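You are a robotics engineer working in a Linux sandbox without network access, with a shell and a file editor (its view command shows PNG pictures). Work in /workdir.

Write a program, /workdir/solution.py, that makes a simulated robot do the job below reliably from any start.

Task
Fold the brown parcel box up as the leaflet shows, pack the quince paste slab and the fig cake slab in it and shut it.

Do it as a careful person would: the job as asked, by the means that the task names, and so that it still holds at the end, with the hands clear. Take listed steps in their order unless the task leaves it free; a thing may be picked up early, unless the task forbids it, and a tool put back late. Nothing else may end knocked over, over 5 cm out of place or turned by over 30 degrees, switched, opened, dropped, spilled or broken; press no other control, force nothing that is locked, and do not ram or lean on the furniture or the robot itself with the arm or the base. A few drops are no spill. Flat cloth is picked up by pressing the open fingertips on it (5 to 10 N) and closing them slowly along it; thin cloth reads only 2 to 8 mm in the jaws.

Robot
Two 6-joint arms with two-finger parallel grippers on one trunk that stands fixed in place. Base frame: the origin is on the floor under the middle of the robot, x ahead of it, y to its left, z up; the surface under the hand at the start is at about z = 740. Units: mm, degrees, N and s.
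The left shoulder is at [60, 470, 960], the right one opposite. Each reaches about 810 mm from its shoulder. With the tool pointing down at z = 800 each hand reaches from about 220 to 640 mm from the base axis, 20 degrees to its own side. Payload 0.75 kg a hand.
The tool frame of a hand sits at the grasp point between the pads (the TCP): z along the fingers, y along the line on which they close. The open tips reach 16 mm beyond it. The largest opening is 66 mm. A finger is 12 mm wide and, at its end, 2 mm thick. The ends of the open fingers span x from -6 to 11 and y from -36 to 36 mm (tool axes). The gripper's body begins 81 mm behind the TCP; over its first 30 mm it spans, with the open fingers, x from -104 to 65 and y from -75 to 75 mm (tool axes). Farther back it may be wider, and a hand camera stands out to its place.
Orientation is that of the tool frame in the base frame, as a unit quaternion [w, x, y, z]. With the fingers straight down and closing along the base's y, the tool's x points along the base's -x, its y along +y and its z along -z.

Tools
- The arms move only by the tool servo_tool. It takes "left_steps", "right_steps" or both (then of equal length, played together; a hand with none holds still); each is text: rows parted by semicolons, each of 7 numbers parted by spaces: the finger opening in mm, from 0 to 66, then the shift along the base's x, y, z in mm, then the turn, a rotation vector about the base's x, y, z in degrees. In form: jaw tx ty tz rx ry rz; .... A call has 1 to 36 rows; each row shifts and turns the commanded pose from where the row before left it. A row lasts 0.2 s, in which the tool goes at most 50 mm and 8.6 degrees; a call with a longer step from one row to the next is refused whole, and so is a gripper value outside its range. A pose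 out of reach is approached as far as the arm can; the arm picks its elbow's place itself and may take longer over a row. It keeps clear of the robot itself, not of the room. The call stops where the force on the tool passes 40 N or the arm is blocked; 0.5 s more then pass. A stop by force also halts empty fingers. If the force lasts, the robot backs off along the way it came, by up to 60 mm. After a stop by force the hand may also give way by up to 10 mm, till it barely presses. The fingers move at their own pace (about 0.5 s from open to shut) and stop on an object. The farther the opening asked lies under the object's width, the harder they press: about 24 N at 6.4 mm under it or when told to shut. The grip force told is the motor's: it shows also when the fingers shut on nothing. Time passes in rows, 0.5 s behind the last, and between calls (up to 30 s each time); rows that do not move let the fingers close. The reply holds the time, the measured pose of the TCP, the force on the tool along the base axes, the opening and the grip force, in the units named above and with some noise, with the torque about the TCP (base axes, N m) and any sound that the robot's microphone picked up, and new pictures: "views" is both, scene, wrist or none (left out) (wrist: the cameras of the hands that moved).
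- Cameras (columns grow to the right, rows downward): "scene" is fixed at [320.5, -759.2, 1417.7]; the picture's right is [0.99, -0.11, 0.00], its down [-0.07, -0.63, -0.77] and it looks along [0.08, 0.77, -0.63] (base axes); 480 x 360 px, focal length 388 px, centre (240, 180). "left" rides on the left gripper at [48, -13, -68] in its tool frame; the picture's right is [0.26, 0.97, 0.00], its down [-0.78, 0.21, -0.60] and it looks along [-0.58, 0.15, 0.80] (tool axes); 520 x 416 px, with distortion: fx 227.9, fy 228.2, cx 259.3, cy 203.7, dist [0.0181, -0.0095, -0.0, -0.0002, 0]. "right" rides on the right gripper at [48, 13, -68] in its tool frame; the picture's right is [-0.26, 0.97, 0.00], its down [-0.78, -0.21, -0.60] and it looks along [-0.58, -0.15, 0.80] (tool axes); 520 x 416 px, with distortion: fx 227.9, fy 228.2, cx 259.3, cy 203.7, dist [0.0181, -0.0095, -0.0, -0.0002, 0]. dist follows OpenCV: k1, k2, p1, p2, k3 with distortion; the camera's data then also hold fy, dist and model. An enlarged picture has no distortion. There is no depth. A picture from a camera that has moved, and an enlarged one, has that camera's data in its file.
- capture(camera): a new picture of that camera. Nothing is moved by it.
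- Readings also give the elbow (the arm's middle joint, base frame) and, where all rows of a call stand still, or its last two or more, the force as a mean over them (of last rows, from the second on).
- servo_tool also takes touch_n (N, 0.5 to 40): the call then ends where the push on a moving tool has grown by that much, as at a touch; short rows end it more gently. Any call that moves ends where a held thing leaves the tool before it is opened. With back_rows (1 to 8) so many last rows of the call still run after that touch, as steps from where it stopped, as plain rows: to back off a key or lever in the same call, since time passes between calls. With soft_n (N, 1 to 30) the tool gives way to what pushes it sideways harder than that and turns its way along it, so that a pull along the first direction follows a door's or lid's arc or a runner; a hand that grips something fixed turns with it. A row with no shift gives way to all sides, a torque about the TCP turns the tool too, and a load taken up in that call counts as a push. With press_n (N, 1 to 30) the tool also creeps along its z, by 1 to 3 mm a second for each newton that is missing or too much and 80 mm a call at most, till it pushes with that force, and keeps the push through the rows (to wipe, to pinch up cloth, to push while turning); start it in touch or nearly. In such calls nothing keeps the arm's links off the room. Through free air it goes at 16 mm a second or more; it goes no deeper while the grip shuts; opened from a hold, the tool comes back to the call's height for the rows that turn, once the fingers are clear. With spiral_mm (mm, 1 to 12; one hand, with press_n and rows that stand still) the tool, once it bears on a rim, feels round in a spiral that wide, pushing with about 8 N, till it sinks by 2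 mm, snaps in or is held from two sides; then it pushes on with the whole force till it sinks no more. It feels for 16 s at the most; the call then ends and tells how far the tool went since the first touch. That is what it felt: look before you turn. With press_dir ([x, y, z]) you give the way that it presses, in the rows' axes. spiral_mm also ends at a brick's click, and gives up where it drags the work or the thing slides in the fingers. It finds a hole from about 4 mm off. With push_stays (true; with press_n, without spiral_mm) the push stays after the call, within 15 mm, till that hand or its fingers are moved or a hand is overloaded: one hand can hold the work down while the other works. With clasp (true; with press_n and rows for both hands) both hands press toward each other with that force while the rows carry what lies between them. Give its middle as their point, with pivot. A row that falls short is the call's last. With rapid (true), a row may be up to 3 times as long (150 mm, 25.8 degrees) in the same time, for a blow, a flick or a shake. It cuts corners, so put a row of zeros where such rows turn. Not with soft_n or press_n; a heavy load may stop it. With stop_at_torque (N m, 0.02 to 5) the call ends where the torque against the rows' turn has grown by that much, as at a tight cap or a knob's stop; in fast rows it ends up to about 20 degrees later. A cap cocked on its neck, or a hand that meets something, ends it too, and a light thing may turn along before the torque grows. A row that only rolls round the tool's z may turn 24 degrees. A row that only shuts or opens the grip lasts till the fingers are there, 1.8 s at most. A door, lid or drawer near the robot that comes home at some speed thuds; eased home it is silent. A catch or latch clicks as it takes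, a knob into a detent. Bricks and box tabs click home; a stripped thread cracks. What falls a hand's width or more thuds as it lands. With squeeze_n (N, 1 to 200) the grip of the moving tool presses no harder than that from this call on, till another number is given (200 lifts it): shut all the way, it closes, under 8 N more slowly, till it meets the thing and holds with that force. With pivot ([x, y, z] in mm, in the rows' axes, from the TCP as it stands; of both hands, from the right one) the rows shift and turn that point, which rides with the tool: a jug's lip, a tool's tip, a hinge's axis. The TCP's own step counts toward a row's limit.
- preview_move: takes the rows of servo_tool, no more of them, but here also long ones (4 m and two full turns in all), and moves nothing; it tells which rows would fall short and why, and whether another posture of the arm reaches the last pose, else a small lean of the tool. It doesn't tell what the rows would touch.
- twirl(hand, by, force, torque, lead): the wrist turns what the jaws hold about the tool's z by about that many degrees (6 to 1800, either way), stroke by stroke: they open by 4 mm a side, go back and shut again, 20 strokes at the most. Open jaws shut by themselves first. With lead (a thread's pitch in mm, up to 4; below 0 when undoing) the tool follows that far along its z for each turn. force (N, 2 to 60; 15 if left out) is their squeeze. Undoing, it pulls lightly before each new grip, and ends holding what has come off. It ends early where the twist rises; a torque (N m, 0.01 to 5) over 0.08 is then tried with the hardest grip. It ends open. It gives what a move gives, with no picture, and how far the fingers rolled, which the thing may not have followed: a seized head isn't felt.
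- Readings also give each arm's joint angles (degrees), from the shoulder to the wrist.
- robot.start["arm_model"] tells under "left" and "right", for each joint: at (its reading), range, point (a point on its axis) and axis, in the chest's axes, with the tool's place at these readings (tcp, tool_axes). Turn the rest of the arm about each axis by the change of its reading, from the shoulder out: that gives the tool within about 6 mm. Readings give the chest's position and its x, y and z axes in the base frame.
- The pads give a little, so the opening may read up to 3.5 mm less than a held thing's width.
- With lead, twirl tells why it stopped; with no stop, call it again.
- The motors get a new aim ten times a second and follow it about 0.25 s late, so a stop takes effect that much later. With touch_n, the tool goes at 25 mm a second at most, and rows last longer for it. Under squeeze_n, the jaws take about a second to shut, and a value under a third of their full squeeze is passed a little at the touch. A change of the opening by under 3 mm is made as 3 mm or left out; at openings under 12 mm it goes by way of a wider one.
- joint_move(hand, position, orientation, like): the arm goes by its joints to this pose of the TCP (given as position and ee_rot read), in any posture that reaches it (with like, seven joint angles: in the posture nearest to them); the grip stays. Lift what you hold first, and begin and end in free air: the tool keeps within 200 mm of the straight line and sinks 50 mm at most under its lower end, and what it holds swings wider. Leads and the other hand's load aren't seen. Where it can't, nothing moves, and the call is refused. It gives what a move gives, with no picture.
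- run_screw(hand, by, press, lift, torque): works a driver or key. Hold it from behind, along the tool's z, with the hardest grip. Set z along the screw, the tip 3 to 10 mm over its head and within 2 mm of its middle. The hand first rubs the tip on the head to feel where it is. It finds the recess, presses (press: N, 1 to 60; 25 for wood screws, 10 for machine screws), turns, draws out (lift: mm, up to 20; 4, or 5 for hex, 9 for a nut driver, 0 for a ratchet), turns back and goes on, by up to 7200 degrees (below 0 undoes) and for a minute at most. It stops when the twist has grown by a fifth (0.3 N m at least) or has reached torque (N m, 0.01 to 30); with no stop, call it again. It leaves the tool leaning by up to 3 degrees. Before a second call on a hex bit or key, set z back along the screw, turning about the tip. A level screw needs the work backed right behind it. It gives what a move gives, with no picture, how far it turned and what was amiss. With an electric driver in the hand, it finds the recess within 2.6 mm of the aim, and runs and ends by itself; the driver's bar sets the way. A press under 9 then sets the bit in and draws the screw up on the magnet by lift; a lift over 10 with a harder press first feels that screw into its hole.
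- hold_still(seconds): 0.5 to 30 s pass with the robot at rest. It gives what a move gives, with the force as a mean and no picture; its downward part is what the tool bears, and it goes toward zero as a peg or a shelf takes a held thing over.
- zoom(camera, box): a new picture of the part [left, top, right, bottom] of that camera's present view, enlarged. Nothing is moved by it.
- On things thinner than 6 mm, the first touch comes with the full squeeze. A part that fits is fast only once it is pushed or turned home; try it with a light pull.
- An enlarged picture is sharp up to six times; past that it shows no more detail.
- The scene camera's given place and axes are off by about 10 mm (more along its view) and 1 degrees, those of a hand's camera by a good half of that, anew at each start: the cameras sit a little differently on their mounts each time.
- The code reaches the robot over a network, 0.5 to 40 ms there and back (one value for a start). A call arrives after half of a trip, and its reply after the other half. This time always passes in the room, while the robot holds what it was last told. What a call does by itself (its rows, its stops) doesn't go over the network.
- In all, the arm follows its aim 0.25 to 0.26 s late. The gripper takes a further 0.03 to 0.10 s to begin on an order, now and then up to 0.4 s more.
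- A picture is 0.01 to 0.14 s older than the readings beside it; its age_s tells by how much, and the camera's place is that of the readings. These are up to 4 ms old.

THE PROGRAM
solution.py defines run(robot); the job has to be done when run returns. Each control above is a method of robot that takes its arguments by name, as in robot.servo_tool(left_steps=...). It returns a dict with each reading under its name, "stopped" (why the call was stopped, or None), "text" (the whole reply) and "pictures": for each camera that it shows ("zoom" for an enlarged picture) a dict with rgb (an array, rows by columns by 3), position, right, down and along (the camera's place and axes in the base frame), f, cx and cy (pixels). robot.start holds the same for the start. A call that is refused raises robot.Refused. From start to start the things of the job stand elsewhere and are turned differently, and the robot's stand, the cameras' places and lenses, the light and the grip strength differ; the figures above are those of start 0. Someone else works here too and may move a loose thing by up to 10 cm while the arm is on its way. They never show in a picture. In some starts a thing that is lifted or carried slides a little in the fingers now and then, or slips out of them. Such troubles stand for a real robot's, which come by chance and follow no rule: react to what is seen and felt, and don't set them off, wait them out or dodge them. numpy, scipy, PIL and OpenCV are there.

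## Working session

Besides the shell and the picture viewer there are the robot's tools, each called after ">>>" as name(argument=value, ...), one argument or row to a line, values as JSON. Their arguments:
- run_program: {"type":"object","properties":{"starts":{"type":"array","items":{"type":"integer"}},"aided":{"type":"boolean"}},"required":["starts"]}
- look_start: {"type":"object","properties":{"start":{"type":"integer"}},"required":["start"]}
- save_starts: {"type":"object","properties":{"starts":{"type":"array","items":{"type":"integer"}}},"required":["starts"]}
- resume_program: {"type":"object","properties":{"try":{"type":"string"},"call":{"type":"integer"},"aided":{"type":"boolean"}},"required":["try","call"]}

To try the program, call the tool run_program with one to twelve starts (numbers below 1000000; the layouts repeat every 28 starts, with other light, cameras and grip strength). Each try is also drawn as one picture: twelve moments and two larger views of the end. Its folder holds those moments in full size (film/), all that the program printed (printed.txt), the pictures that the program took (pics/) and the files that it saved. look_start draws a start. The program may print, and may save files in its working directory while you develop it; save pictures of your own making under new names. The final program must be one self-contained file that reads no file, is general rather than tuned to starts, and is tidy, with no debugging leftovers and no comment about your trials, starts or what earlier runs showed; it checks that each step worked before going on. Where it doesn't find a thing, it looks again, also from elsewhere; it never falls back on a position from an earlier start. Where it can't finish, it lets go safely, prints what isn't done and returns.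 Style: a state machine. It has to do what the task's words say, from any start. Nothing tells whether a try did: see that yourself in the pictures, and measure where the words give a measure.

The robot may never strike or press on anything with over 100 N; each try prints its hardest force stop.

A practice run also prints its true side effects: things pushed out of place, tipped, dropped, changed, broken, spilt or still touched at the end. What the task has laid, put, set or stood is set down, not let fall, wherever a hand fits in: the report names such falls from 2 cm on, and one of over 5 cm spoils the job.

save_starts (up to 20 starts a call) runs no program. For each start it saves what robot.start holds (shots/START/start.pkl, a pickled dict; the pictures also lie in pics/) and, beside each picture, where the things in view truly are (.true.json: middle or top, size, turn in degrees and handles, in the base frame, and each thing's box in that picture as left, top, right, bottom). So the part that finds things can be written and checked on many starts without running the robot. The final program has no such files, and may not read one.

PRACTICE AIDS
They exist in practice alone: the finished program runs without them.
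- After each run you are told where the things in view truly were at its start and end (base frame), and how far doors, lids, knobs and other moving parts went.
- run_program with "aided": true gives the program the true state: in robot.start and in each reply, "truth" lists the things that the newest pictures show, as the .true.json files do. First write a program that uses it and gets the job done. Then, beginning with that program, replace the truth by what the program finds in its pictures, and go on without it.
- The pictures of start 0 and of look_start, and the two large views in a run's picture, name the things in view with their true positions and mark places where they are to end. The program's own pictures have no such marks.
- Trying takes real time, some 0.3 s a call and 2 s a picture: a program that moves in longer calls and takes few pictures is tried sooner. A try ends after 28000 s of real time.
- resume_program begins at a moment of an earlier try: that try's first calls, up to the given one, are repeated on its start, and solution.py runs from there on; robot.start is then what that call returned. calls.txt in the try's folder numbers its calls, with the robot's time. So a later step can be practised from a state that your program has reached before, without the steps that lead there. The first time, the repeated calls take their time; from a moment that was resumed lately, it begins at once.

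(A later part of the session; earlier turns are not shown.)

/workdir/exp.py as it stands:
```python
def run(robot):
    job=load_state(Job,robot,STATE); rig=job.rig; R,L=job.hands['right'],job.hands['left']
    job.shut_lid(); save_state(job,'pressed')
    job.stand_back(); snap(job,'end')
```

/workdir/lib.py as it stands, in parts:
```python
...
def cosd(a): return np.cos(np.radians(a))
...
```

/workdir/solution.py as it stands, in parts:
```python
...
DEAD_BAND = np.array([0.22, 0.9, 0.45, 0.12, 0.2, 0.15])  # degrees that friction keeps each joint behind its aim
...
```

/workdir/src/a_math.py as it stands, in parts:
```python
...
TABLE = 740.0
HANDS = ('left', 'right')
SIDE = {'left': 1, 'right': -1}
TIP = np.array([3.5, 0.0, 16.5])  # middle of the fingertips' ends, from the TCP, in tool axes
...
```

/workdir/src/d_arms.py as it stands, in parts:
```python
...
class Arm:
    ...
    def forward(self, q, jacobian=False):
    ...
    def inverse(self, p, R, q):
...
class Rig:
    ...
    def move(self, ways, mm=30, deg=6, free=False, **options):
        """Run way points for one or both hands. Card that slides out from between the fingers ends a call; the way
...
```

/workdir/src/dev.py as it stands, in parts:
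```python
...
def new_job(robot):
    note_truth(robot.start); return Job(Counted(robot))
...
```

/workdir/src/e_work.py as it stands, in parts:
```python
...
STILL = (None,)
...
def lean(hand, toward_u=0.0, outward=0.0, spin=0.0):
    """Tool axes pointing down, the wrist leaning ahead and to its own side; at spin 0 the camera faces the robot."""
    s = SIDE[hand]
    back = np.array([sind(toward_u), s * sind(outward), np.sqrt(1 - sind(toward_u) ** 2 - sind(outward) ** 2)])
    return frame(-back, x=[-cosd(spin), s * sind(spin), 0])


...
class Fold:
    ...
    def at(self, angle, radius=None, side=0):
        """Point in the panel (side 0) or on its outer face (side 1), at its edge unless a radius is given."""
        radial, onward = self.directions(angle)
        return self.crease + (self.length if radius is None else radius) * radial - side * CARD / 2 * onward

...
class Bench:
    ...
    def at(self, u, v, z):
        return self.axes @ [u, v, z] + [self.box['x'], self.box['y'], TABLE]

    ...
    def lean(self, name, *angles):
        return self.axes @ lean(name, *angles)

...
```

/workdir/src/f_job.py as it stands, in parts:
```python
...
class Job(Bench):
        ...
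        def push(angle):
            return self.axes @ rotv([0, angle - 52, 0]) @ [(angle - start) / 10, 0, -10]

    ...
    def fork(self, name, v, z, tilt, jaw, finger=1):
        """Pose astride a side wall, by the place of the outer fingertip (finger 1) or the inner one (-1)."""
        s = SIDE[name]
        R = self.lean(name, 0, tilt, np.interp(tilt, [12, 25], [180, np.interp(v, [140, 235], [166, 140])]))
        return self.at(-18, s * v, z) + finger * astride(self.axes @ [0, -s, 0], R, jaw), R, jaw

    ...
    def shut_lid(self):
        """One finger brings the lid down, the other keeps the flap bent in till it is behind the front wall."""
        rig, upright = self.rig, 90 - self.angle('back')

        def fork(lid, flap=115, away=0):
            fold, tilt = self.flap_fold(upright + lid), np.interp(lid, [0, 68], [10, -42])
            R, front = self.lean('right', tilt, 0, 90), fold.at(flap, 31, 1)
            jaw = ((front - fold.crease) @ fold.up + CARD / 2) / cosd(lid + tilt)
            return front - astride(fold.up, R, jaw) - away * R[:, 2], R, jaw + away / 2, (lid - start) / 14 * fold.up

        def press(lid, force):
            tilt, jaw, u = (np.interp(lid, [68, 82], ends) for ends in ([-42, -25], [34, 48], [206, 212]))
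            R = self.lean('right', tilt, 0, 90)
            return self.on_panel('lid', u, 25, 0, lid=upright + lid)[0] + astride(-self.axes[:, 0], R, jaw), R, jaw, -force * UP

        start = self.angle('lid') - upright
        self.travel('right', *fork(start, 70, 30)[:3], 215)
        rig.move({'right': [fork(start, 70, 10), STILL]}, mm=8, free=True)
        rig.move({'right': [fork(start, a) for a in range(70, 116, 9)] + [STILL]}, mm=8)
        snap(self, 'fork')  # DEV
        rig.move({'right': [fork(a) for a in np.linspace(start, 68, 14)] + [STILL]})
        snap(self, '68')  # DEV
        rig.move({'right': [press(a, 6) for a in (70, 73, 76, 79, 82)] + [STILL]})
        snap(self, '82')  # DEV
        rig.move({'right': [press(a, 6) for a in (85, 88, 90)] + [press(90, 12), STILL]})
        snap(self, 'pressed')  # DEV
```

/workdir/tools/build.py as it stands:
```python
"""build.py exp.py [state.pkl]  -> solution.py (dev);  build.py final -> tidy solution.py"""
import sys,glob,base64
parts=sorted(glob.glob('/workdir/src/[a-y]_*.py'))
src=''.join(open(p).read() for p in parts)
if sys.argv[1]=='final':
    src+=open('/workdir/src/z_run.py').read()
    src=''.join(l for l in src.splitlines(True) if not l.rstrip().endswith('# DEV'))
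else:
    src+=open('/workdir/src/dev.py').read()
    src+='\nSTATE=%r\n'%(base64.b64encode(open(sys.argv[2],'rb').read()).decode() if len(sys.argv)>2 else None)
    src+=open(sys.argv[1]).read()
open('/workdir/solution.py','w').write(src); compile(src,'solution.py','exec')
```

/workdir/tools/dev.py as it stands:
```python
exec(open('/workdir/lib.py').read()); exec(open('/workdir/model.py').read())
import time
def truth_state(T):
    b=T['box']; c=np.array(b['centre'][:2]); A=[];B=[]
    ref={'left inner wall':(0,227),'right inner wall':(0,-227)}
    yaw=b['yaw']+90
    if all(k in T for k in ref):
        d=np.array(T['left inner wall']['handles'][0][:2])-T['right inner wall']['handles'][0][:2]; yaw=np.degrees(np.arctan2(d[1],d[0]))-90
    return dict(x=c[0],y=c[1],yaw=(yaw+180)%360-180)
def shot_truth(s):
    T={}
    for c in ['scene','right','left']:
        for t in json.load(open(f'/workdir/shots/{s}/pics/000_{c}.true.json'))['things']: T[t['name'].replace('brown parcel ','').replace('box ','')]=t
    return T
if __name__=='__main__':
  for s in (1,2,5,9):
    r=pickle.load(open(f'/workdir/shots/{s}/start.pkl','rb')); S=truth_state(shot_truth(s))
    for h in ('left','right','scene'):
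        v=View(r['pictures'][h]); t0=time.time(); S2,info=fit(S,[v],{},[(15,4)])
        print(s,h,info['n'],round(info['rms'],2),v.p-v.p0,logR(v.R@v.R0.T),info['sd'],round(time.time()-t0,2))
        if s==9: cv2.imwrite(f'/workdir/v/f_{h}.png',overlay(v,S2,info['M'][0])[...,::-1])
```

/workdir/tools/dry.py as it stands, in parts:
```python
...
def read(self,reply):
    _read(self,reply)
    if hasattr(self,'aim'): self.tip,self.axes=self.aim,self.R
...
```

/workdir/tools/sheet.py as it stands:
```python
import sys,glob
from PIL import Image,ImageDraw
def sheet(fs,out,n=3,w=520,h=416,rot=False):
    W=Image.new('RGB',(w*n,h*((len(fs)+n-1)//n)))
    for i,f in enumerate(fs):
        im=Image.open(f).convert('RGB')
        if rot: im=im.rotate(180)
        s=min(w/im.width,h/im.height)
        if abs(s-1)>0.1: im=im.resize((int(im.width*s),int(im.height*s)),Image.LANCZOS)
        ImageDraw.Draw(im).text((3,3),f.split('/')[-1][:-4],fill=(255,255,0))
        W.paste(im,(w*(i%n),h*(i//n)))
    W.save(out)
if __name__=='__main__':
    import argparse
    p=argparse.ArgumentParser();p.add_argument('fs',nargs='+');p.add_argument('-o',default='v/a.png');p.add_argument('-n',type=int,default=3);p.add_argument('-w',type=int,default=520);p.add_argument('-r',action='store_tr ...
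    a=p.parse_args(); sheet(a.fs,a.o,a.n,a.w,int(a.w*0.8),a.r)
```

>>> resume_program(
  try="088_start0",
  call=350,
  aided=true,
)

```text
start 0: the program crashed; ended at 601 s after 6 calls; force stops 1, the hardest at 43 N; side effects: sweet box flap is still touched; sweet box left side is still touched; sweet box left roll is still touched; picture: runs/090_start0/film.png
truly, at the start (base frame, mm): brown parcel box middle [331.0, 38.0, 741.0], turned -89.0 degrees; quince paste slab middle [463.0, 295.0, 750.0], turned -106.0 degrees; brown parcel box inside top [335.0, 38.0, 743.0], turned -89.0 degrees; fig cake slab middle [377.0, -335.0, 750.0], turned -114.0 degrees; brown parcel box left back ear middle [416.0, 160.0, 741.0], turned to 0.0 degrees (shut 90.0, open 0.0); brown parcel box right wall top middle [334.0, -129.0, 741.0], turned to 0.0 degrees (shut 90.0, open 0.0); brown parcel box right inner wall middle [335.0, -164.0, 741.0], turned to 0.0 degrees (shut 90.0, open 0.0); brown parcel box left wall top middle [327.0, 205.0, 741.0], turned to 0.0 degrees (shut 90.0, open 0.0); brown parcel box left inner wall middle [326.0, 240.0, 741.0], turned to 0.0 degrees (shut 90.0, open 0.0); brown parcel box right outer wall middle [334.0, -93.0, 741.0], turned to -0.0 degrees (shut 90.0, open 0.0); brown parcel box left outer wall middle [328.0, 169.0, 741.0], turned to -0.0 degrees (shut 90.0, open 0.0); brown parcel box right front ear middle [246.0, -84.0, 741.0], turned to -0.0 degrees (shut 90.0, open 0.0); brown parcel box left lid wing middle [505.0, 153.0, 741.0], turned to 0.0 degrees (shut 90.0, open 0.0); brown parcel box right back ear middle [421.0, -80.0, 741.0], turned to 0.0 degrees (shut 90.0, open 0.0); brown parcel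 box left front ear middle [241.0, 156.0, 741.0], turned to -0.0 degrees (shut 90.0, open 0.0); brown parcel box back wall middle [420.0, 40.0, 741.0], turned to -0.0 degrees (shut 90.0, open 0.0)
truly, at the end (base frame, mm): brown parcel box middle [343.0, -84.0, 741.0], turned -88.0 degrees; quince paste slab middle [344.0, -49.0, 753.0], turned -179.0 degrees; brown parcel box inside top [347.0, -84.0, 743.0], turned -88.0 degrees; fig cake slab middle [344.0, -118.0, 753.0], turned 2.0 degrees; brown parcel box left wall top middle [340.0, 11.0, 807.0], turned to 80.8 degrees (shut 90.0, open 0.0); brown parcel box tuck flap middle [323.0, -84.0, 884.0], turned to 98.1 degrees (shut 90.0, open 0.0); brown parcel box left lid wing middle [350.0, 3.0, 843.0], turned to 91.5 degrees (shut 90.0, open 0.0); brown parcel box left outer wall middle [340.0, 14.0, 774.0], turned to 90.4 degrees (shut 90.0, open 0.0); brown parcel box left inner wall middle [340.0, 7.0, 776.0], turned to 98.5 degrees (shut 90.0, open 0.0); brown parcel box left front ear middle [309.0, 10.0, 773.0], turned to 90.1 degrees (shut 90.0, open 0.0); brown parcel box left back ear middle [372.0, 12.0, 773.0], turned to 90.2 degrees (shut 90.0, open 0.0); brown parcel box lid middle [373.0, -83.0, 854.0], turned to 30.0 degrees (shut 90.0, open 0.0); brown parcel box front wall middle [286.0, -85.0, 774.0], turned to 89.5 degrees (shut 90.0, open 0.0); brown parcel box right lid wing middle [354.0, -170.0, 843.0], turned to 91.2 degrees (shut 90.0, open 0.0); brown parcel box back wall middle [400.0, -82.0, 774.0], turned to 89.6 degrees (shut 90.0, open 0.0); brown parcel box right wall top middle [346.0, -179.0, 807.0], turned to 82.4 degrees (shut 90.0, open 0.0)
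truly, parts that move: brown parcel box left back ear turns from 90 (shut) to 0 (open) degrees: 0 at the start, 0 to 90.4 on the way, 90.2 at the end; brown parcel box right wall top turns from 90 (shut) to 0 (open) degrees: 0 at the start, 0 to 82.4 on the way, 82.4 at the end; brown parcel box right inner wall turns from 90 (shut) to 0 (open) degrees: 0 at the start, 0 to 97.3 on the way, 96.9 at the end; brown parcel box left wall top turns from 90 (shut) to 0 (open) degrees: 0 at the start, 0 to 80.8 on the way, 80.8 at the end; brown parcel box left inner wall turns from 90 (shut) to 0 (open) degrees: 0 at the start, 0 to 98.5 on the way, 98.5 at the end; brown parcel box right outer wall turns from 90 (shut) to 0 (open) degrees: -0 at the start, -0 to 90.4 on the way, 89.6 at the end; brown parcel box left outer wall turns from 90 (shut) to 0 (open) degrees: -0 at the start, -0 to 90.4 on the way, 90.4 at the end; brown parcel box right front ear turns from 90 (shut) to 0 (open) degrees: -0 at the start, -0 to -0 on the way, -0 at the end
#354 fork T[339,-85,741 y1 t0] back=88 flap=78 front=90 lbe=90 lfe=90 li=98 lo=90 lt=81 lw=92 lid=-14 rt=82 rw=91 l:e[-0.9  0.9 -0.8]F[ 0.  1. 23.] r:e[ 7.2  0.1 22.7]F[ 5.  6. 19.]
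NOTE stopped in row 14 (right hand): the force on the tool passed its limit at 43 N (the readin []
Traceback (most recent call last):
  File "solution.py", line 1235, in run
    job.shut_lid(); save_state(job,'pressed')
    ~~~~~~~~~~~~^^
  File "solution.py", line 1133, in shut_lid
    rig.move({'right': [fork(a) for a in np.linspace(start, 68, 14)] + [STILL]})
    ~~~~~~~~^^^^^^^^^^^^^^^^^^^^^^^^^^^^^^^^^^^^^^^^^^^^^^^^^^^^^^^^^^^^^^^^^^^^
  File "solution.py", line 508, in move
    raise Hitch(stop)
<run_path>.Hitch: stopped in row 14 (right hand): the force on the tool passed its limit at 43 N (the readings are from after the stop); the commanded pose is now the measured one
```

```bash
cd /workdir && python3 tools/sheet.py $(ls runs/090_start0/pics/*zoom*.png | tail -1) runs/088_start0/pics/402_zoom.png runs/088_start0/pics/395_right.png -n 3 -w 480; tail -8 runs/090_start0/calls.txt | cut -c1-200
```

```text
349 590.0 s servo_tool
350 590.0 s zoom
351 593.4 s servo_tool
352 594.5 s servo_tool
353 597.0 s servo_tool
354 597.0 s zoom
355 600.2 s servo_tool
356 601.3 s hold_still
```

View /workdir/v/a.png

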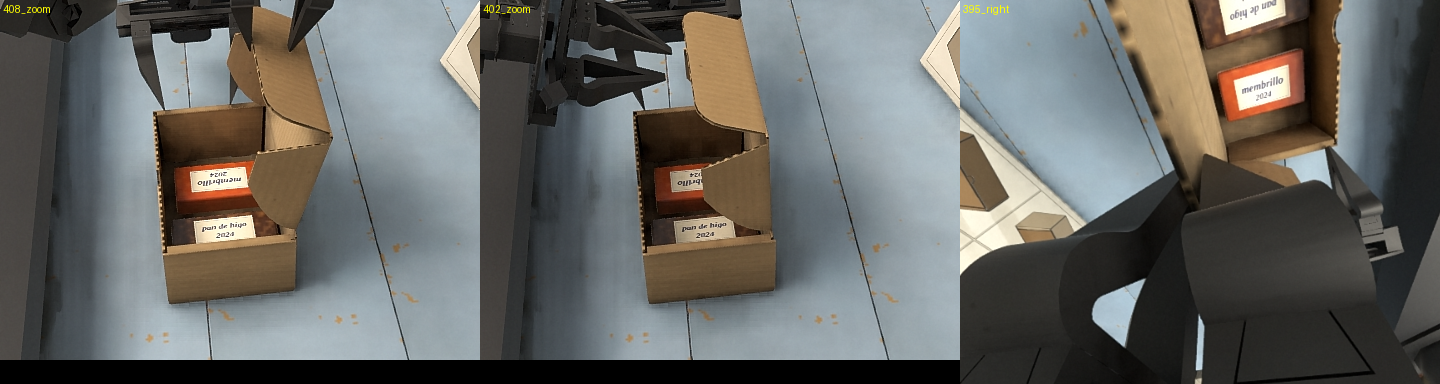

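```bash
cd /workdir && python3 - <<'EOF'
s=open('/workdir/src/f_job.py').read()
s=s.replace("/ cosd(lid + tilt)\n","/ cosd(lid + tilt) + np.interp(flap, [106, 115], [16, 0])\n").replace("jaw + away / 2, (lid","jaw, (lid")
open('/workdir/src/f_job.py','w').write(s)
EOF
python3 tools/build.py exp.py runs/088_start0/state_350_flapbent.pkl && python3 tools/dry.py | grep -v '^ \.'
```

```text
113 rows
```

>>> resume_program(
  try="088_start0",
  call=350,
  aided=true,
)

```text
start 0: the program ran to its end; ended at 611 s after 12 calls; force stops 0; side effects: none; picture: runs/091_start0/film.png
truly, at the start (base frame, mm): brown parcel box middle [331.0, 38.0, 741.0], turned -89.0 degrees; quince paste slab middle [463.0, 295.0, 750.0], turned -106.0 degrees; brown parcel box inside top [335.0, 38.0, 743.0], turned -89.0 degrees; fig cake slab middle [377.0, -335.0, 750.0], turned -114.0 degrees; brown parcel box left back ear middle [416.0, 160.0, 741.0], turned to 0.0 degrees (shut 90.0, open 0.0); brown parcel box right wall top middle [334.0, -129.0, 741.0], turned to 0.0 degrees (shut 90.0, open 0.0); brown parcel box right inner wall middle [335.0, -164.0, 741.0], turned to 0.0 degrees (shut 90.0, open 0.0); brown parcel box left wall top middle [327.0, 205.0, 741.0], turned to 0.0 degrees (shut 90.0, open 0.0); brown parcel box left inner wall middle [326.0, 240.0, 741.0], turned to 0.0 degrees (shut 90.0, open 0.0); brown parcel box right outer wall middle [334.0, -93.0, 741.0], turned to -0.0 degrees (shut 90.0, open 0.0); brown parcel box left outer wall middle [328.0, 169.0, 741.0], turned to -0.0 degrees (shut 90.0, open 0.0); brown parcel box right front ear middle [246.0, -84.0, 741.0], turned to -0.0 degrees (shut 90.0, open 0.0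); brown parcel box left lid wing middle [505.0, 153.0, 741.0], turned to 0.0 degrees (shut 90.0, open 0.0); brown parcel box right back ear middle [421.0, -80.0, 741.0], turned to 0.0 degrees (shut 90.0, open 0.0); brown parcel box left front ear middle [241.0, 156.0, 741.0], turned to -0.0 degrees (shut 90.0, open 0.0); brown parcel box back wall middle [420.0, 40.0, 741.0], turned to -0.0 degrees (shut 90.0, open 0.0)
truly, at the end (base frame, mm): brown parcel box middle [354.0, -85.0, 741.0], turned -84.0 degrees; quince paste slab middle [352.0, -51.0, 753.0], turned -174.0 degrees; brown parcel box inside top [358.0, -84.0, 743.0], turned -84.0 degrees; fig cake slab middle [358.0, -119.0, 753.0], turned 6.0 degrees; brown parcel box left lid wing middle [343.0, 1.0, 821.0], turned to 91.5 degrees (shut 90.0, open 0.0); brown parcel box left wall top middle [344.0, 10.0, 807.0], turned to 80.8 degrees (shut 90.0, open 0.0); brown parcel box right lid wing middle [362.0, -171.0, 821.0], turned to 91.1 degrees (shut 90.0, open 0.0); brown parcel box tuck flap middle [295.0, -91.0, 874.0], turned to 36.1 degrees (shut 90.0, open 0.0); brown parcel box right wall top middle [365.0, -179.0, 807.0], turned to 82.4 degrees (shut 90.0, open 0.0); brown parcel box left outer wall middle [344.0, 13.0, 774.0], turned to 89.6 degrees (shut 90.0, open 0.0); brown parcel box left inner wall middle [344.0, 6.0, 776.0], turned to 98.5 degrees (shut 90.0, open 0.0); brown parcel box lid middle [367.0, -83.0, 840.0], turned to 52.5 degrees (shut 90.0, open 0.0); brown parcel box right front ear middle [333.0, -183.0, 773.0], turned to 89.5 degrees (shut 90.0, open 0.0); brown parcel box right outer wall middle [365.0, -183.0, 774.0], turned to 89.6 degrees (shut 90.0, open 0.0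); brown parcel box right inner wall middle [364.0, -176.0, 775.0], turned to 96.9 degrees (shut 90.0, open 0.0); brown parcel box front wall middle [298.0, -91.0, 774.0], turned to 89.6 degrees (shut 90.0, open 0.0)
truly, parts that move: brown parcel box left back ear turns from 90 (shut) to 0 (open) degrees: 0 at the start, 0 to 90 on the way, 89.7 at the end; brown parcel box right wall top turns from 90 (shut) to 0 (open) degrees: 0 at the start, 0 to 82.4 on the way, 82.4 at the end; brown parcel box right inner wall turns from 90 (shut) to 0 (open) degrees: 0 at the start, 0 to 96.9 on the way, 96.9 at the end; brown parcel box left wall top turns from 90 (shut) to 0 (open) degrees: 0 at the start, 0 to 80.8 on the way, 80.8 at the end; brown parcel box left inner wall turns from 90 (shut) to 0 (open) degrees: 0 at the start, 0 to 98.5 on the way, 98.5 at the end; brown parcel box right outer wall turns from 90 (shut) to 0 (open) degrees: -0 at the start, -0 to 89.6 on the way, 89.6 at the end; brown parcel box left outer wall turns from 90 (shut) to 0 (open) degrees: -0 at the start, -0 to 90.4 on the way, 89.6 at the end; brown parcel box right front ear turns from 90 (shut) to 0 (open) degrees: -0 at the start, -0 to 89.5 on the way, 89.5 at the end
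#354 fork T[339,-85,741 y1 t0] back=88 flap=60 front=90 lbe=90 lfe=90 li=98 lo=90 lt=81 lw=92 lid=-6 rt=82 rw=91 l:e[-0.9  0.9 -0.8]F[ 1. -0. 22.] r:e[ 3.1 -0.  15.9]F[ 8. 10.  9.]
#356 68 T[348,-83,742 y3 t0] back=83 flap=36 lid=72 rfe=90 ri=97 l:e[ 3.8  3.5 -1.2]F[ 3. -0. 21.] r:e[-14.4  -0.9   6.5]F[-12.  -4.   9.]
#358 82 T[352,-84,741 y5 t0] flap=20 lid=86 l:e[ 3.8  3.6 -1.3]F[ 1.  0. 22.] r:e[-9.6 -3.8  1.7]F[-8. -2.  2.]
#360 pressed T[353,-84,741 y6 t0] back=87 flap=13 lid=92 l:e[ 3.9  3.6 -1.4]F[ 3.  1. 22.] r:e[-11.8  -5.5   0.4]F[-9.  3. 17.]
#362 end T[354,-85,741 y6 t0] flap=36 lid=52 ro=90
```

```bash
cd /workdir && python3 tools/sheet.py $(ls runs/091_start0/pics/*zoom*.png | head -2) -n 2 -w 400
```

```text
(no output)
```

View /workdir/v/a.png

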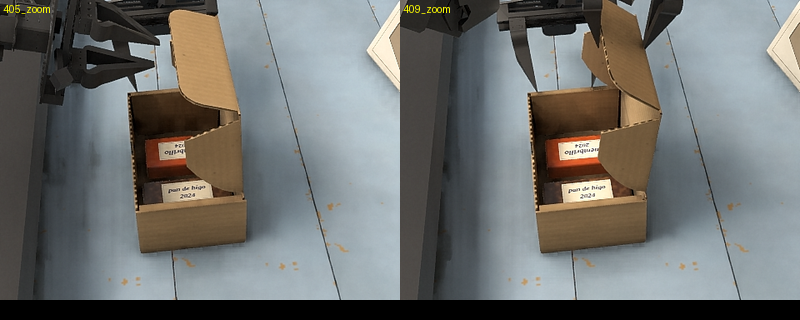

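```bash
cd /workdir && sed -i "s/\*fork(start, 70, 30)\[:3\], 215)/*fork(start, 70, 35)[:3], 245)/" src/f_job.py
python3 tools/build.py exp.py runs/088_start0/state_350_flapbent.pkl && python3 tools/dry.py | grep -v '^ \.'
```

```text
REACH right [400.4 -60.2 985. ] 2.8 [ 48.  53.  17.   7. 116. -37.]
115 rows
```

>>> resume_program(
  try="088_start0",
  call=350,
  aided=true,
)

```text
start 0: the program ran to its end; ended at 611 s after 12 calls; force stops 0; side effects: none; picture: runs/092_start0/film.png
truly, at the start (base frame, mm): brown parcel box middle [331.0, 38.0, 741.0], turned -89.0 degrees; quince paste slab middle [463.0, 295.0, 750.0], turned -106.0 degrees; brown parcel box inside top [335.0, 38.0, 743.0], turned -89.0 degrees; fig cake slab middle [377.0, -335.0, 750.0], turned -114.0 degrees; brown parcel box left back ear middle [416.0, 160.0, 741.0], turned to 0.0 degrees (shut 90.0, open 0.0); brown parcel box right wall top middle [334.0, -129.0, 741.0], turned to 0.0 degrees (shut 90.0, open 0.0); brown parcel box right inner wall middle [335.0, -164.0, 741.0], turned to 0.0 degrees (shut 90.0, open 0.0); brown parcel box left wall top middle [327.0, 205.0, 741.0], turned to 0.0 degrees (shut 90.0, open 0.0); brown parcel box left inner wall middle [326.0, 240.0, 741.0], turned to 0.0 degrees (shut 90.0, open 0.0); brown parcel box right outer wall middle [334.0, -93.0, 741.0], turned to -0.0 degrees (shut 90.0, open 0.0); brown parcel box left outer wall middle [328.0, 169.0, 741.0], turned to -0.0 degrees (shut 90.0, open 0.0); brown parcel box right front ear middle [246.0, -84.0, 741.0], turned to -0.0 degrees (shut 90.0, open 0.0); brown parcel box left lid wing middle [505.0, 153.0, 741.0], turned to 0.0 degrees (shut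 90.0, open 0.0); brown parcel box right back ear middle [421.0, -80.0, 741.0], turned to 0.0 degrees (shut 90.0, open 0.0); brown parcel box left front ear middle [241.0, 156.0, 741.0], turned to -0.0 degrees (shut 90.0, open 0.0); brown parcel box back wall middle [420.0, 40.0, 741.0], turned to -0.0 degrees (shut 90.0, open 0.0)
truly, at the end (base frame, mm): brown parcel box middle [339.0, -85.0, 741.0], turned -89.0 degrees; quince paste slab middle [340.0, -51.0, 753.0], turned -179.0 degrees; brown parcel box inside top [343.0, -85.0, 743.0], turned -89.0 degrees; fig cake slab middle [340.0, -119.0, 753.0], turned 1.0 degrees; brown parcel box left lid wing middle [335.0, 1.0, 825.0], turned to 91.5 degrees (shut 90.0, open 0.0); brown parcel box left wall top middle [337.0, 10.0, 807.0], turned to 80.8 degrees (shut 90.0, open 0.0); brown parcel box right lid wing middle [339.0, -172.0, 825.0], turned to 91.2 degrees (shut 90.0, open 0.0); brown parcel box tuck flap middle [284.0, -86.0, 870.0], turned to 58.1 degrees (shut 90.0, open 0.0); brown parcel box right wall top middle [341.0, -180.0, 807.0], turned to 82.4 degrees (shut 90.0, open 0.0); brown parcel box left outer wall middle [337.0, 13.0, 774.0], turned to 89.6 degrees (shut 90.0, open 0.0); brown parcel box left inner wall middle [337.0, 6.0, 776.0], turned to 98.5 degrees (shut 90.0, open 0.0); brown parcel box lid middle [353.0, -85.0, 843.0], turned to 47.7 degrees (shut 90.0, open 0.0); brown parcel box right outer wall middle [341.0, -184.0, 774.0], turned to 89.6 degrees (shut 90.0, open 0.0); brown parcel box right front ear middle [310.0, -181.0, 772.0], turned to 89.5 degrees (shut 90.0, open 0.0); brown parcel box right inner wall middle [341.0, -176.0, 775.0], turned to 96.9 degrees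 (shut 90.0, open 0.0); brown parcel box front wall middle [283.0, -86.0, 774.0], turned to 90.7 degrees (shut 90.0, open 0.0)
truly, parts that move: brown parcel box left back ear turns from 90 (shut) to 0 (open) degrees: 0 at the start, 0 to 89.9 on the way, 89.9 at the end; brown parcel box right wall top turns from 90 (shut) to 0 (open) degrees: 0 at the start, 0 to 82.4 on the way, 82.4 at the end; brown parcel box right inner wall turns from 90 (shut) to 0 (open) degrees: 0 at the start, 0 to 96.9 on the way, 96.9 at the end; brown parcel box left wall top turns from 90 (shut) to 0 (open) degrees: 0 at the start, 0 to 80.8 on the way, 80.8 at the end; brown parcel box left inner wall turns from 90 (shut) to 0 (open) degrees: 0 at the start, 0 to 98.5 on the way, 98.5 at the end; brown parcel box right outer wall turns from 90 (shut) to 0 (open) degrees: -0 at the start, -0 to 89.6 on the way, 89.6 at the end; brown parcel box left outer wall turns from 90 (shut) to 0 (open) degrees: -0 at the start, -0 to 90.4 on the way, 89.6 at the end; brown parcel box right front ear turns from 90 (shut) to 0 (open) degrees: -0 at the start, -0 to 89.5 on the way, 89.5 at the end
REACH right [400.4 -60.2 985. ] 2.8 [ 48.  53.  17.   7. 116. -37.]
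#354 fork T[339,-85,741 y1 t0] back=90 flap=104 front=90 lbe=90 lfe=90 li=98 lo=90 lt=81 lw=92 lid=2 ri=97 rt=82 rw=91 l:e[-1.   0.9 -0.8]F[ 0.  1. 23.] r:e[-1.   0.2  5.2]F[ 9. 11.  4.]
#356 68 T[339,-85,741 y1 t0] lid=58 rfe=90 l:e[-1.1  1.  -0.8]F[ 1.  0. 22.] r:e[-4.  -0.9 14.2]F[-3. -1. 14.]
#358 82 T[339,-85,741 y1 t0] flap=66 lid=75 l:e[-0.9  0.9 -0.8]F[-1.  1. 25.] r:e[ 0.2 -5.   8.2]F[ 0. -3.  2.]
#360 pressed T[339,-85,741 y1 t0] flap=52 lid=86 l:e[-0.9  0.9 -0.8]F[ 0. -0. 24.] r:e[-3.2 -7.3  2.3]F[ 1.  1. 11.]
#362 end T[339,-85,741 y1 t0] flap=58 lid=48 ro=90
```

```bash
cd /workdir && python3 - <<'EOF'
s=open('/workdir/src/f_job.py').read()
s=s.replace("fold.at(flap, 31, 1)","fold.at(flap, 37, 1)").replace("(lid - start) / 14 * fold.up","(lid - start) / 18 * fold.up + fold.push(flap, (flap - 70) / 50, 0)")
s=s.replace("np.linspace(start, 68, 14)","np.linspace(start, 66, 14)").replace("[34, 48], [206, 212]","[40, 50], [201, 210]").replace("(70, 73, 76, 79, 82)","(68, 70, 73, 76, 79, 82)").replace("*fork(start, 70, 35)[:3], 245)","*fork(start, 70, 35)[:3], 238)")
open('/workdir/src/f_job.py','w').write(s)
EOF
python3 tools/build.py exp.py runs/088_start0/state_350_flapbent.pkl && python3 tools/dry.py | grep -v '^ \.'
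```

```text
119 rows
```

>>> resume_program(
  try="088_start0",
  call=350,
  aided=true,
)

```text
start 0: the program ran to its end; ended at 612 s after 12 calls; force stops 0; side effects: none; picture: runs/093_start0/film.png
truly, at the start (base frame, mm): brown parcel box middle [331.0, 38.0, 741.0], turned -89.0 degrees; quince paste slab middle [463.0, 295.0, 750.0], turned -106.0 degrees; brown parcel box inside top [335.0, 38.0, 743.0], turned -89.0 degrees; fig cake slab middle [377.0, -335.0, 750.0], turned -114.0 degrees; brown parcel box left back ear middle [416.0, 160.0, 741.0], turned to 0.0 degrees (shut 90.0, open 0.0); brown parcel box right wall top middle [334.0, -129.0, 741.0], turned to 0.0 degrees (shut 90.0, open 0.0); brown parcel box right inner wall middle [335.0, -164.0, 741.0], turned to 0.0 degrees (shut 90.0, open 0.0); brown parcel box left wall top middle [327.0, 205.0, 741.0], turned to 0.0 degrees (shut 90.0, open 0.0); brown parcel box left inner wall middle [326.0, 240.0, 741.0], turned to 0.0 degrees (shut 90.0, open 0.0); brown parcel box right outer wall middle [334.0, -93.0, 741.0], turned to -0.0 degrees (shut 90.0, open 0.0); brown parcel box left outer wall middle [328.0, 169.0, 741.0], turned to -0.0 degrees (shut 90.0, open 0.0); brown parcel box right front ear middle [246.0, -84.0, 741.0], turned to -0.0 degrees (shut 90.0, open 0.0); brown parcel box left lid wing middle [505.0, 153.0, 741.0], turned to 0.0 degrees (shut 90.0, open 0.0); brown parcel box right back ear middle [421.0, -80.0, 741.0], turned to 0.0 degrees (shut 90.0, open 0.0); brown parcel box left front ear middle [241.0, 156.0, 741.0], turned to -0.0 degrees (shut 90.0, open 0.0); brown parcel box back wall middle [420.0, 40.0, 741.0],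 turned to -0.0 degrees (shut 90.0, open 0.0)
truly, at the end (base frame, mm): brown parcel box middle [339.0, -85.0, 741.0], turned -89.0 degrees; quince paste slab middle [340.0, -51.0, 753.0], turned -179.0 degrees; brown parcel box inside top [343.0, -85.0, 743.0], turned -89.0 degrees; fig cake slab middle [340.0, -119.0, 753.0], turned 1.0 degrees; brown parcel box left wall top middle [337.0, 10.0, 807.0], turned to 80.8 degrees (shut 90.0, open 0.0); brown parcel box right wall top middle [341.0, -180.0, 807.0], turned to 82.4 degrees (shut 90.0, open 0.0); brown parcel box left lid wing middle [338.0, 1.0, 782.0], turned to 91.5 degrees (shut 90.0, open 0.0); brown parcel box left outer wall middle [337.0, 13.0, 774.0], turned to 89.6 degrees (shut 90.0, open 0.0); brown parcel box left inner wall middle [337.0, 6.0, 776.0], turned to 98.5 degrees (shut 90.0, open 0.0); brown parcel box right lid wing middle [342.0, -172.0, 782.0], turned to 91.2 degrees (shut 90.0, open 0.0); brown parcel box right outer wall middle [341.0, -184.0, 774.0], turned to 89.6 degrees (shut 90.0, open 0.0); brown parcel box right front ear middle [309.0, -181.0, 773.0], turned to 89.5 degrees (shut 90.0, open 0.0); brown parcel box right inner wall middle [341.0, -176.0, 775.0], turned to 96.9 degrees (shut 90.0, open 0.0); brown parcel box lid middle [340.0, -85.0, 806.0], turned to 89.8 degrees (shut 90.0, open 0.0); brown parcel box tuck flap middle [285.0, -86.0, 776.0], turned to 89.8 degrees (shut 90.0, open 0.0); brown parcel box front wall middle [282.0, -86.0, 774.0], turned to 89.2 degrees (shut 90.0, open 0.0)
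truly, parts that move: brown parcel box left back ear turns from 90 (shut) to 0 (open) degrees: 0 at the start, 0 to 90 on the way, 90 at the end; brown parcel box right wall top turns from 90 (shut) to 0 (open) degrees: 0 at the start, 0 to 82.4 on the way, 82.4 at the end; brown parcel box right inner wall turns from 90 (shut) to 0 (open) degrees: 0 at the start, 0 to 96.9 on the way, 96.9 at the end; brown parcel box left wall top turns from 90 (shut) to 0 (open) degrees: 0 at the start, 0 to 80.8 on the way, 80.8 at the end; brown parcel box left inner wall turns from 90 (shut) to 0 (open) degrees: 0 at the start, 0 to 98.5 on the way, 98.5 at the end; brown parcel box right outer wall turns from 90 (shut) to 0 (open) degrees: -0 at the start, -0 to 89.6 on the way, 89.6 at the end; brown parcel box left outer wall turns from 90 (shut) to 0 (open) degrees: -0 at the start, -0 to 90.4 on the way, 89.6 at the end; brown parcel box right front ear turns from 90 (shut) to 0 (open) degrees: -0 at the start, -0 to 89.5 on the way, 89.5 at the end
#354 fork T[339,-85,741 y1 t0] back=90 flap=121 front=90 lbe=90 lfe=90 li=98 lo=90 lt=81 lw=92 ri=97 rt=82 rw=91 l:e[-1.   1.  -0.8]F[ 0.  1. 23.] r:e[ 1.1 -3.  -3.6]F[ 8. 12.  4.]
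#356 68 T[339,-85,741 y1 t0] flap=124 lid=53 l:e[-1.1  1.  -0.8]F[ 1.  0. 22.] r:e[ 7.1 -6.7 12.3]F[-3. -0.  6.]
#358 82 T[339,-85,741 y1 t0] flap=100 lid=77 rfe=90 l:e[-1.   0.9 -0.8]F[-0.  1. 24.] r:e[ 1.2 -6.6  4.2]F[ 2. -0. -1.]
#360 pressed T[339,-85,741 y1 t0] flap=90 lid=90 l:e[-1.   0.9 -0.8]F[ 0.  0. 24.] r:e[ -4.1 -11.1  -2.1]F[ 1. -1.  4.]
#362 end T[339,-85,741 y1 t0] ro=90
```

```bash
cd /workdir
cp -r src src_093; python3 tools/sheet.py $(ls runs/093_start0/pics/*zoom*.png | tail -4) -n 4 -w 400; cat tools/fric.py
```

```text
exec(open('lib.py').read())
np.set_printoptions(precision=2)
m,log=pickle.load(open('runs/006_start0/log.pkl','rb'))
for h in H:
    A=Arm(m[h],np.array([0,0,960.])); print(h)
    D=[];T=[];S=[];qp=None
    for c,r in (log[3:] if h=='left' else log[3:21]):
        q=joints(r,h)
        qm,_=A.ik(np.array(r[h+'_position']),quat_R(r[h+'_ee_rot']),q)
        qc,_=A.ik(*c[h],q); J=A.fk(qm,True)[2]
        J[:3]*=180/np.pi/1000
        T.append(-J.T@np.r_[r[h+'_ft_force'],r[h+'_torque']]); D.append(qc-qm); S.append(qm-(qp if qp is not None else qm)); qp=qm
    D=np.array(D);T=np.array(T);S=np.array(S)
    for j in range(6):
        a=np.polyfit(D[:,j],T[:,j],1); print(j,'Nm/deg %.3f off %.2f deg res %.3f'%(a[0],-a[1]/a[0],np.std(T[:,j]-np.polyval(a,D[:,j]))),'up %.2f %.2f down %.2f %.2f'%(T[S[:,j]>.7,j].mean(),T[S[:,j]>.7,j].std(),T[S[:,j]<-.7,j].mean(),T[S[:,j]<-.7,j].std()))
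```

View /workdir/v/a.png

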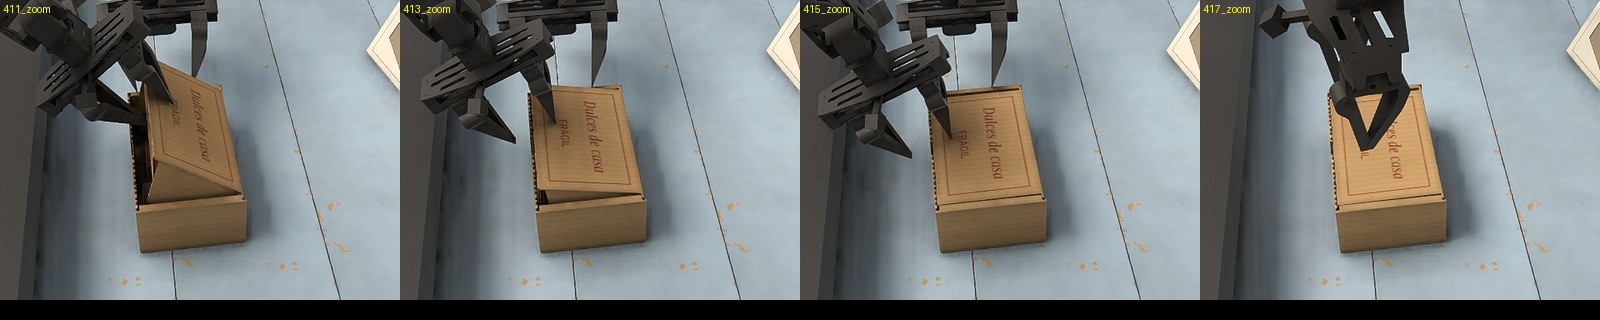

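```bash
cd /workdir && cat > exp.py <<'EOF'
def run(robot):
    job=new_job(robot); rig=job.rig; rng=np.random.default_rng(1); out=[]
    DEAD_BAND[:]=1e-6
    P=[(300,250,110,0,0,0),(330,160,110,0,25,0),(400,160,110,0,0,90),(460,150,120,0,0,120),(470,150,220,0,0,90),(420,150,230,8,0,60),(360,150,120,-10,50,-90),(420,150,140,-20,0,-45),(400,150,180,-60,-15,60),(330,330,120,0,0,45),(540,330,140,0,0,90)]
    def log(tag): out.append((tag,{n:(h.joints,h.arm.inverse(*h.command,h.joints)[0],-h.arm.forward(h.joints,True)[2].T@np.r_[np.degrees(h.force),1000*np.array(rig.reply[n+'_torque'])]) for n,h in job.hands.items()}))
    log(0)
    for x,y,z,*a in P:
        rig.move({n:[(np.array([x,SIDE[n]*y,TABLE+z]),lean(n,*a)),STILL] for n in HANDS},mm=40,deg=7)
        for d in (-3,3,-3):
            ways={}
            for n,h in job.hands.items():
                ways[n]=[]
                for k in (1,2,3):
                    p,R=h.arm.forward(h.q+d*k/3*np.array([1,1,-1,1,1,1])); ways[n].append((p+R@TIP,R))
                ways[n].append(STILL)
            rig.move(ways); log(d)
    pickle.dump(out,open('fric.pkl','wb'))
EOF
python3 tools/build.py exp.py && python3 tools/dry.py | grep -v '^ \.'
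```

```text
490 rows
```

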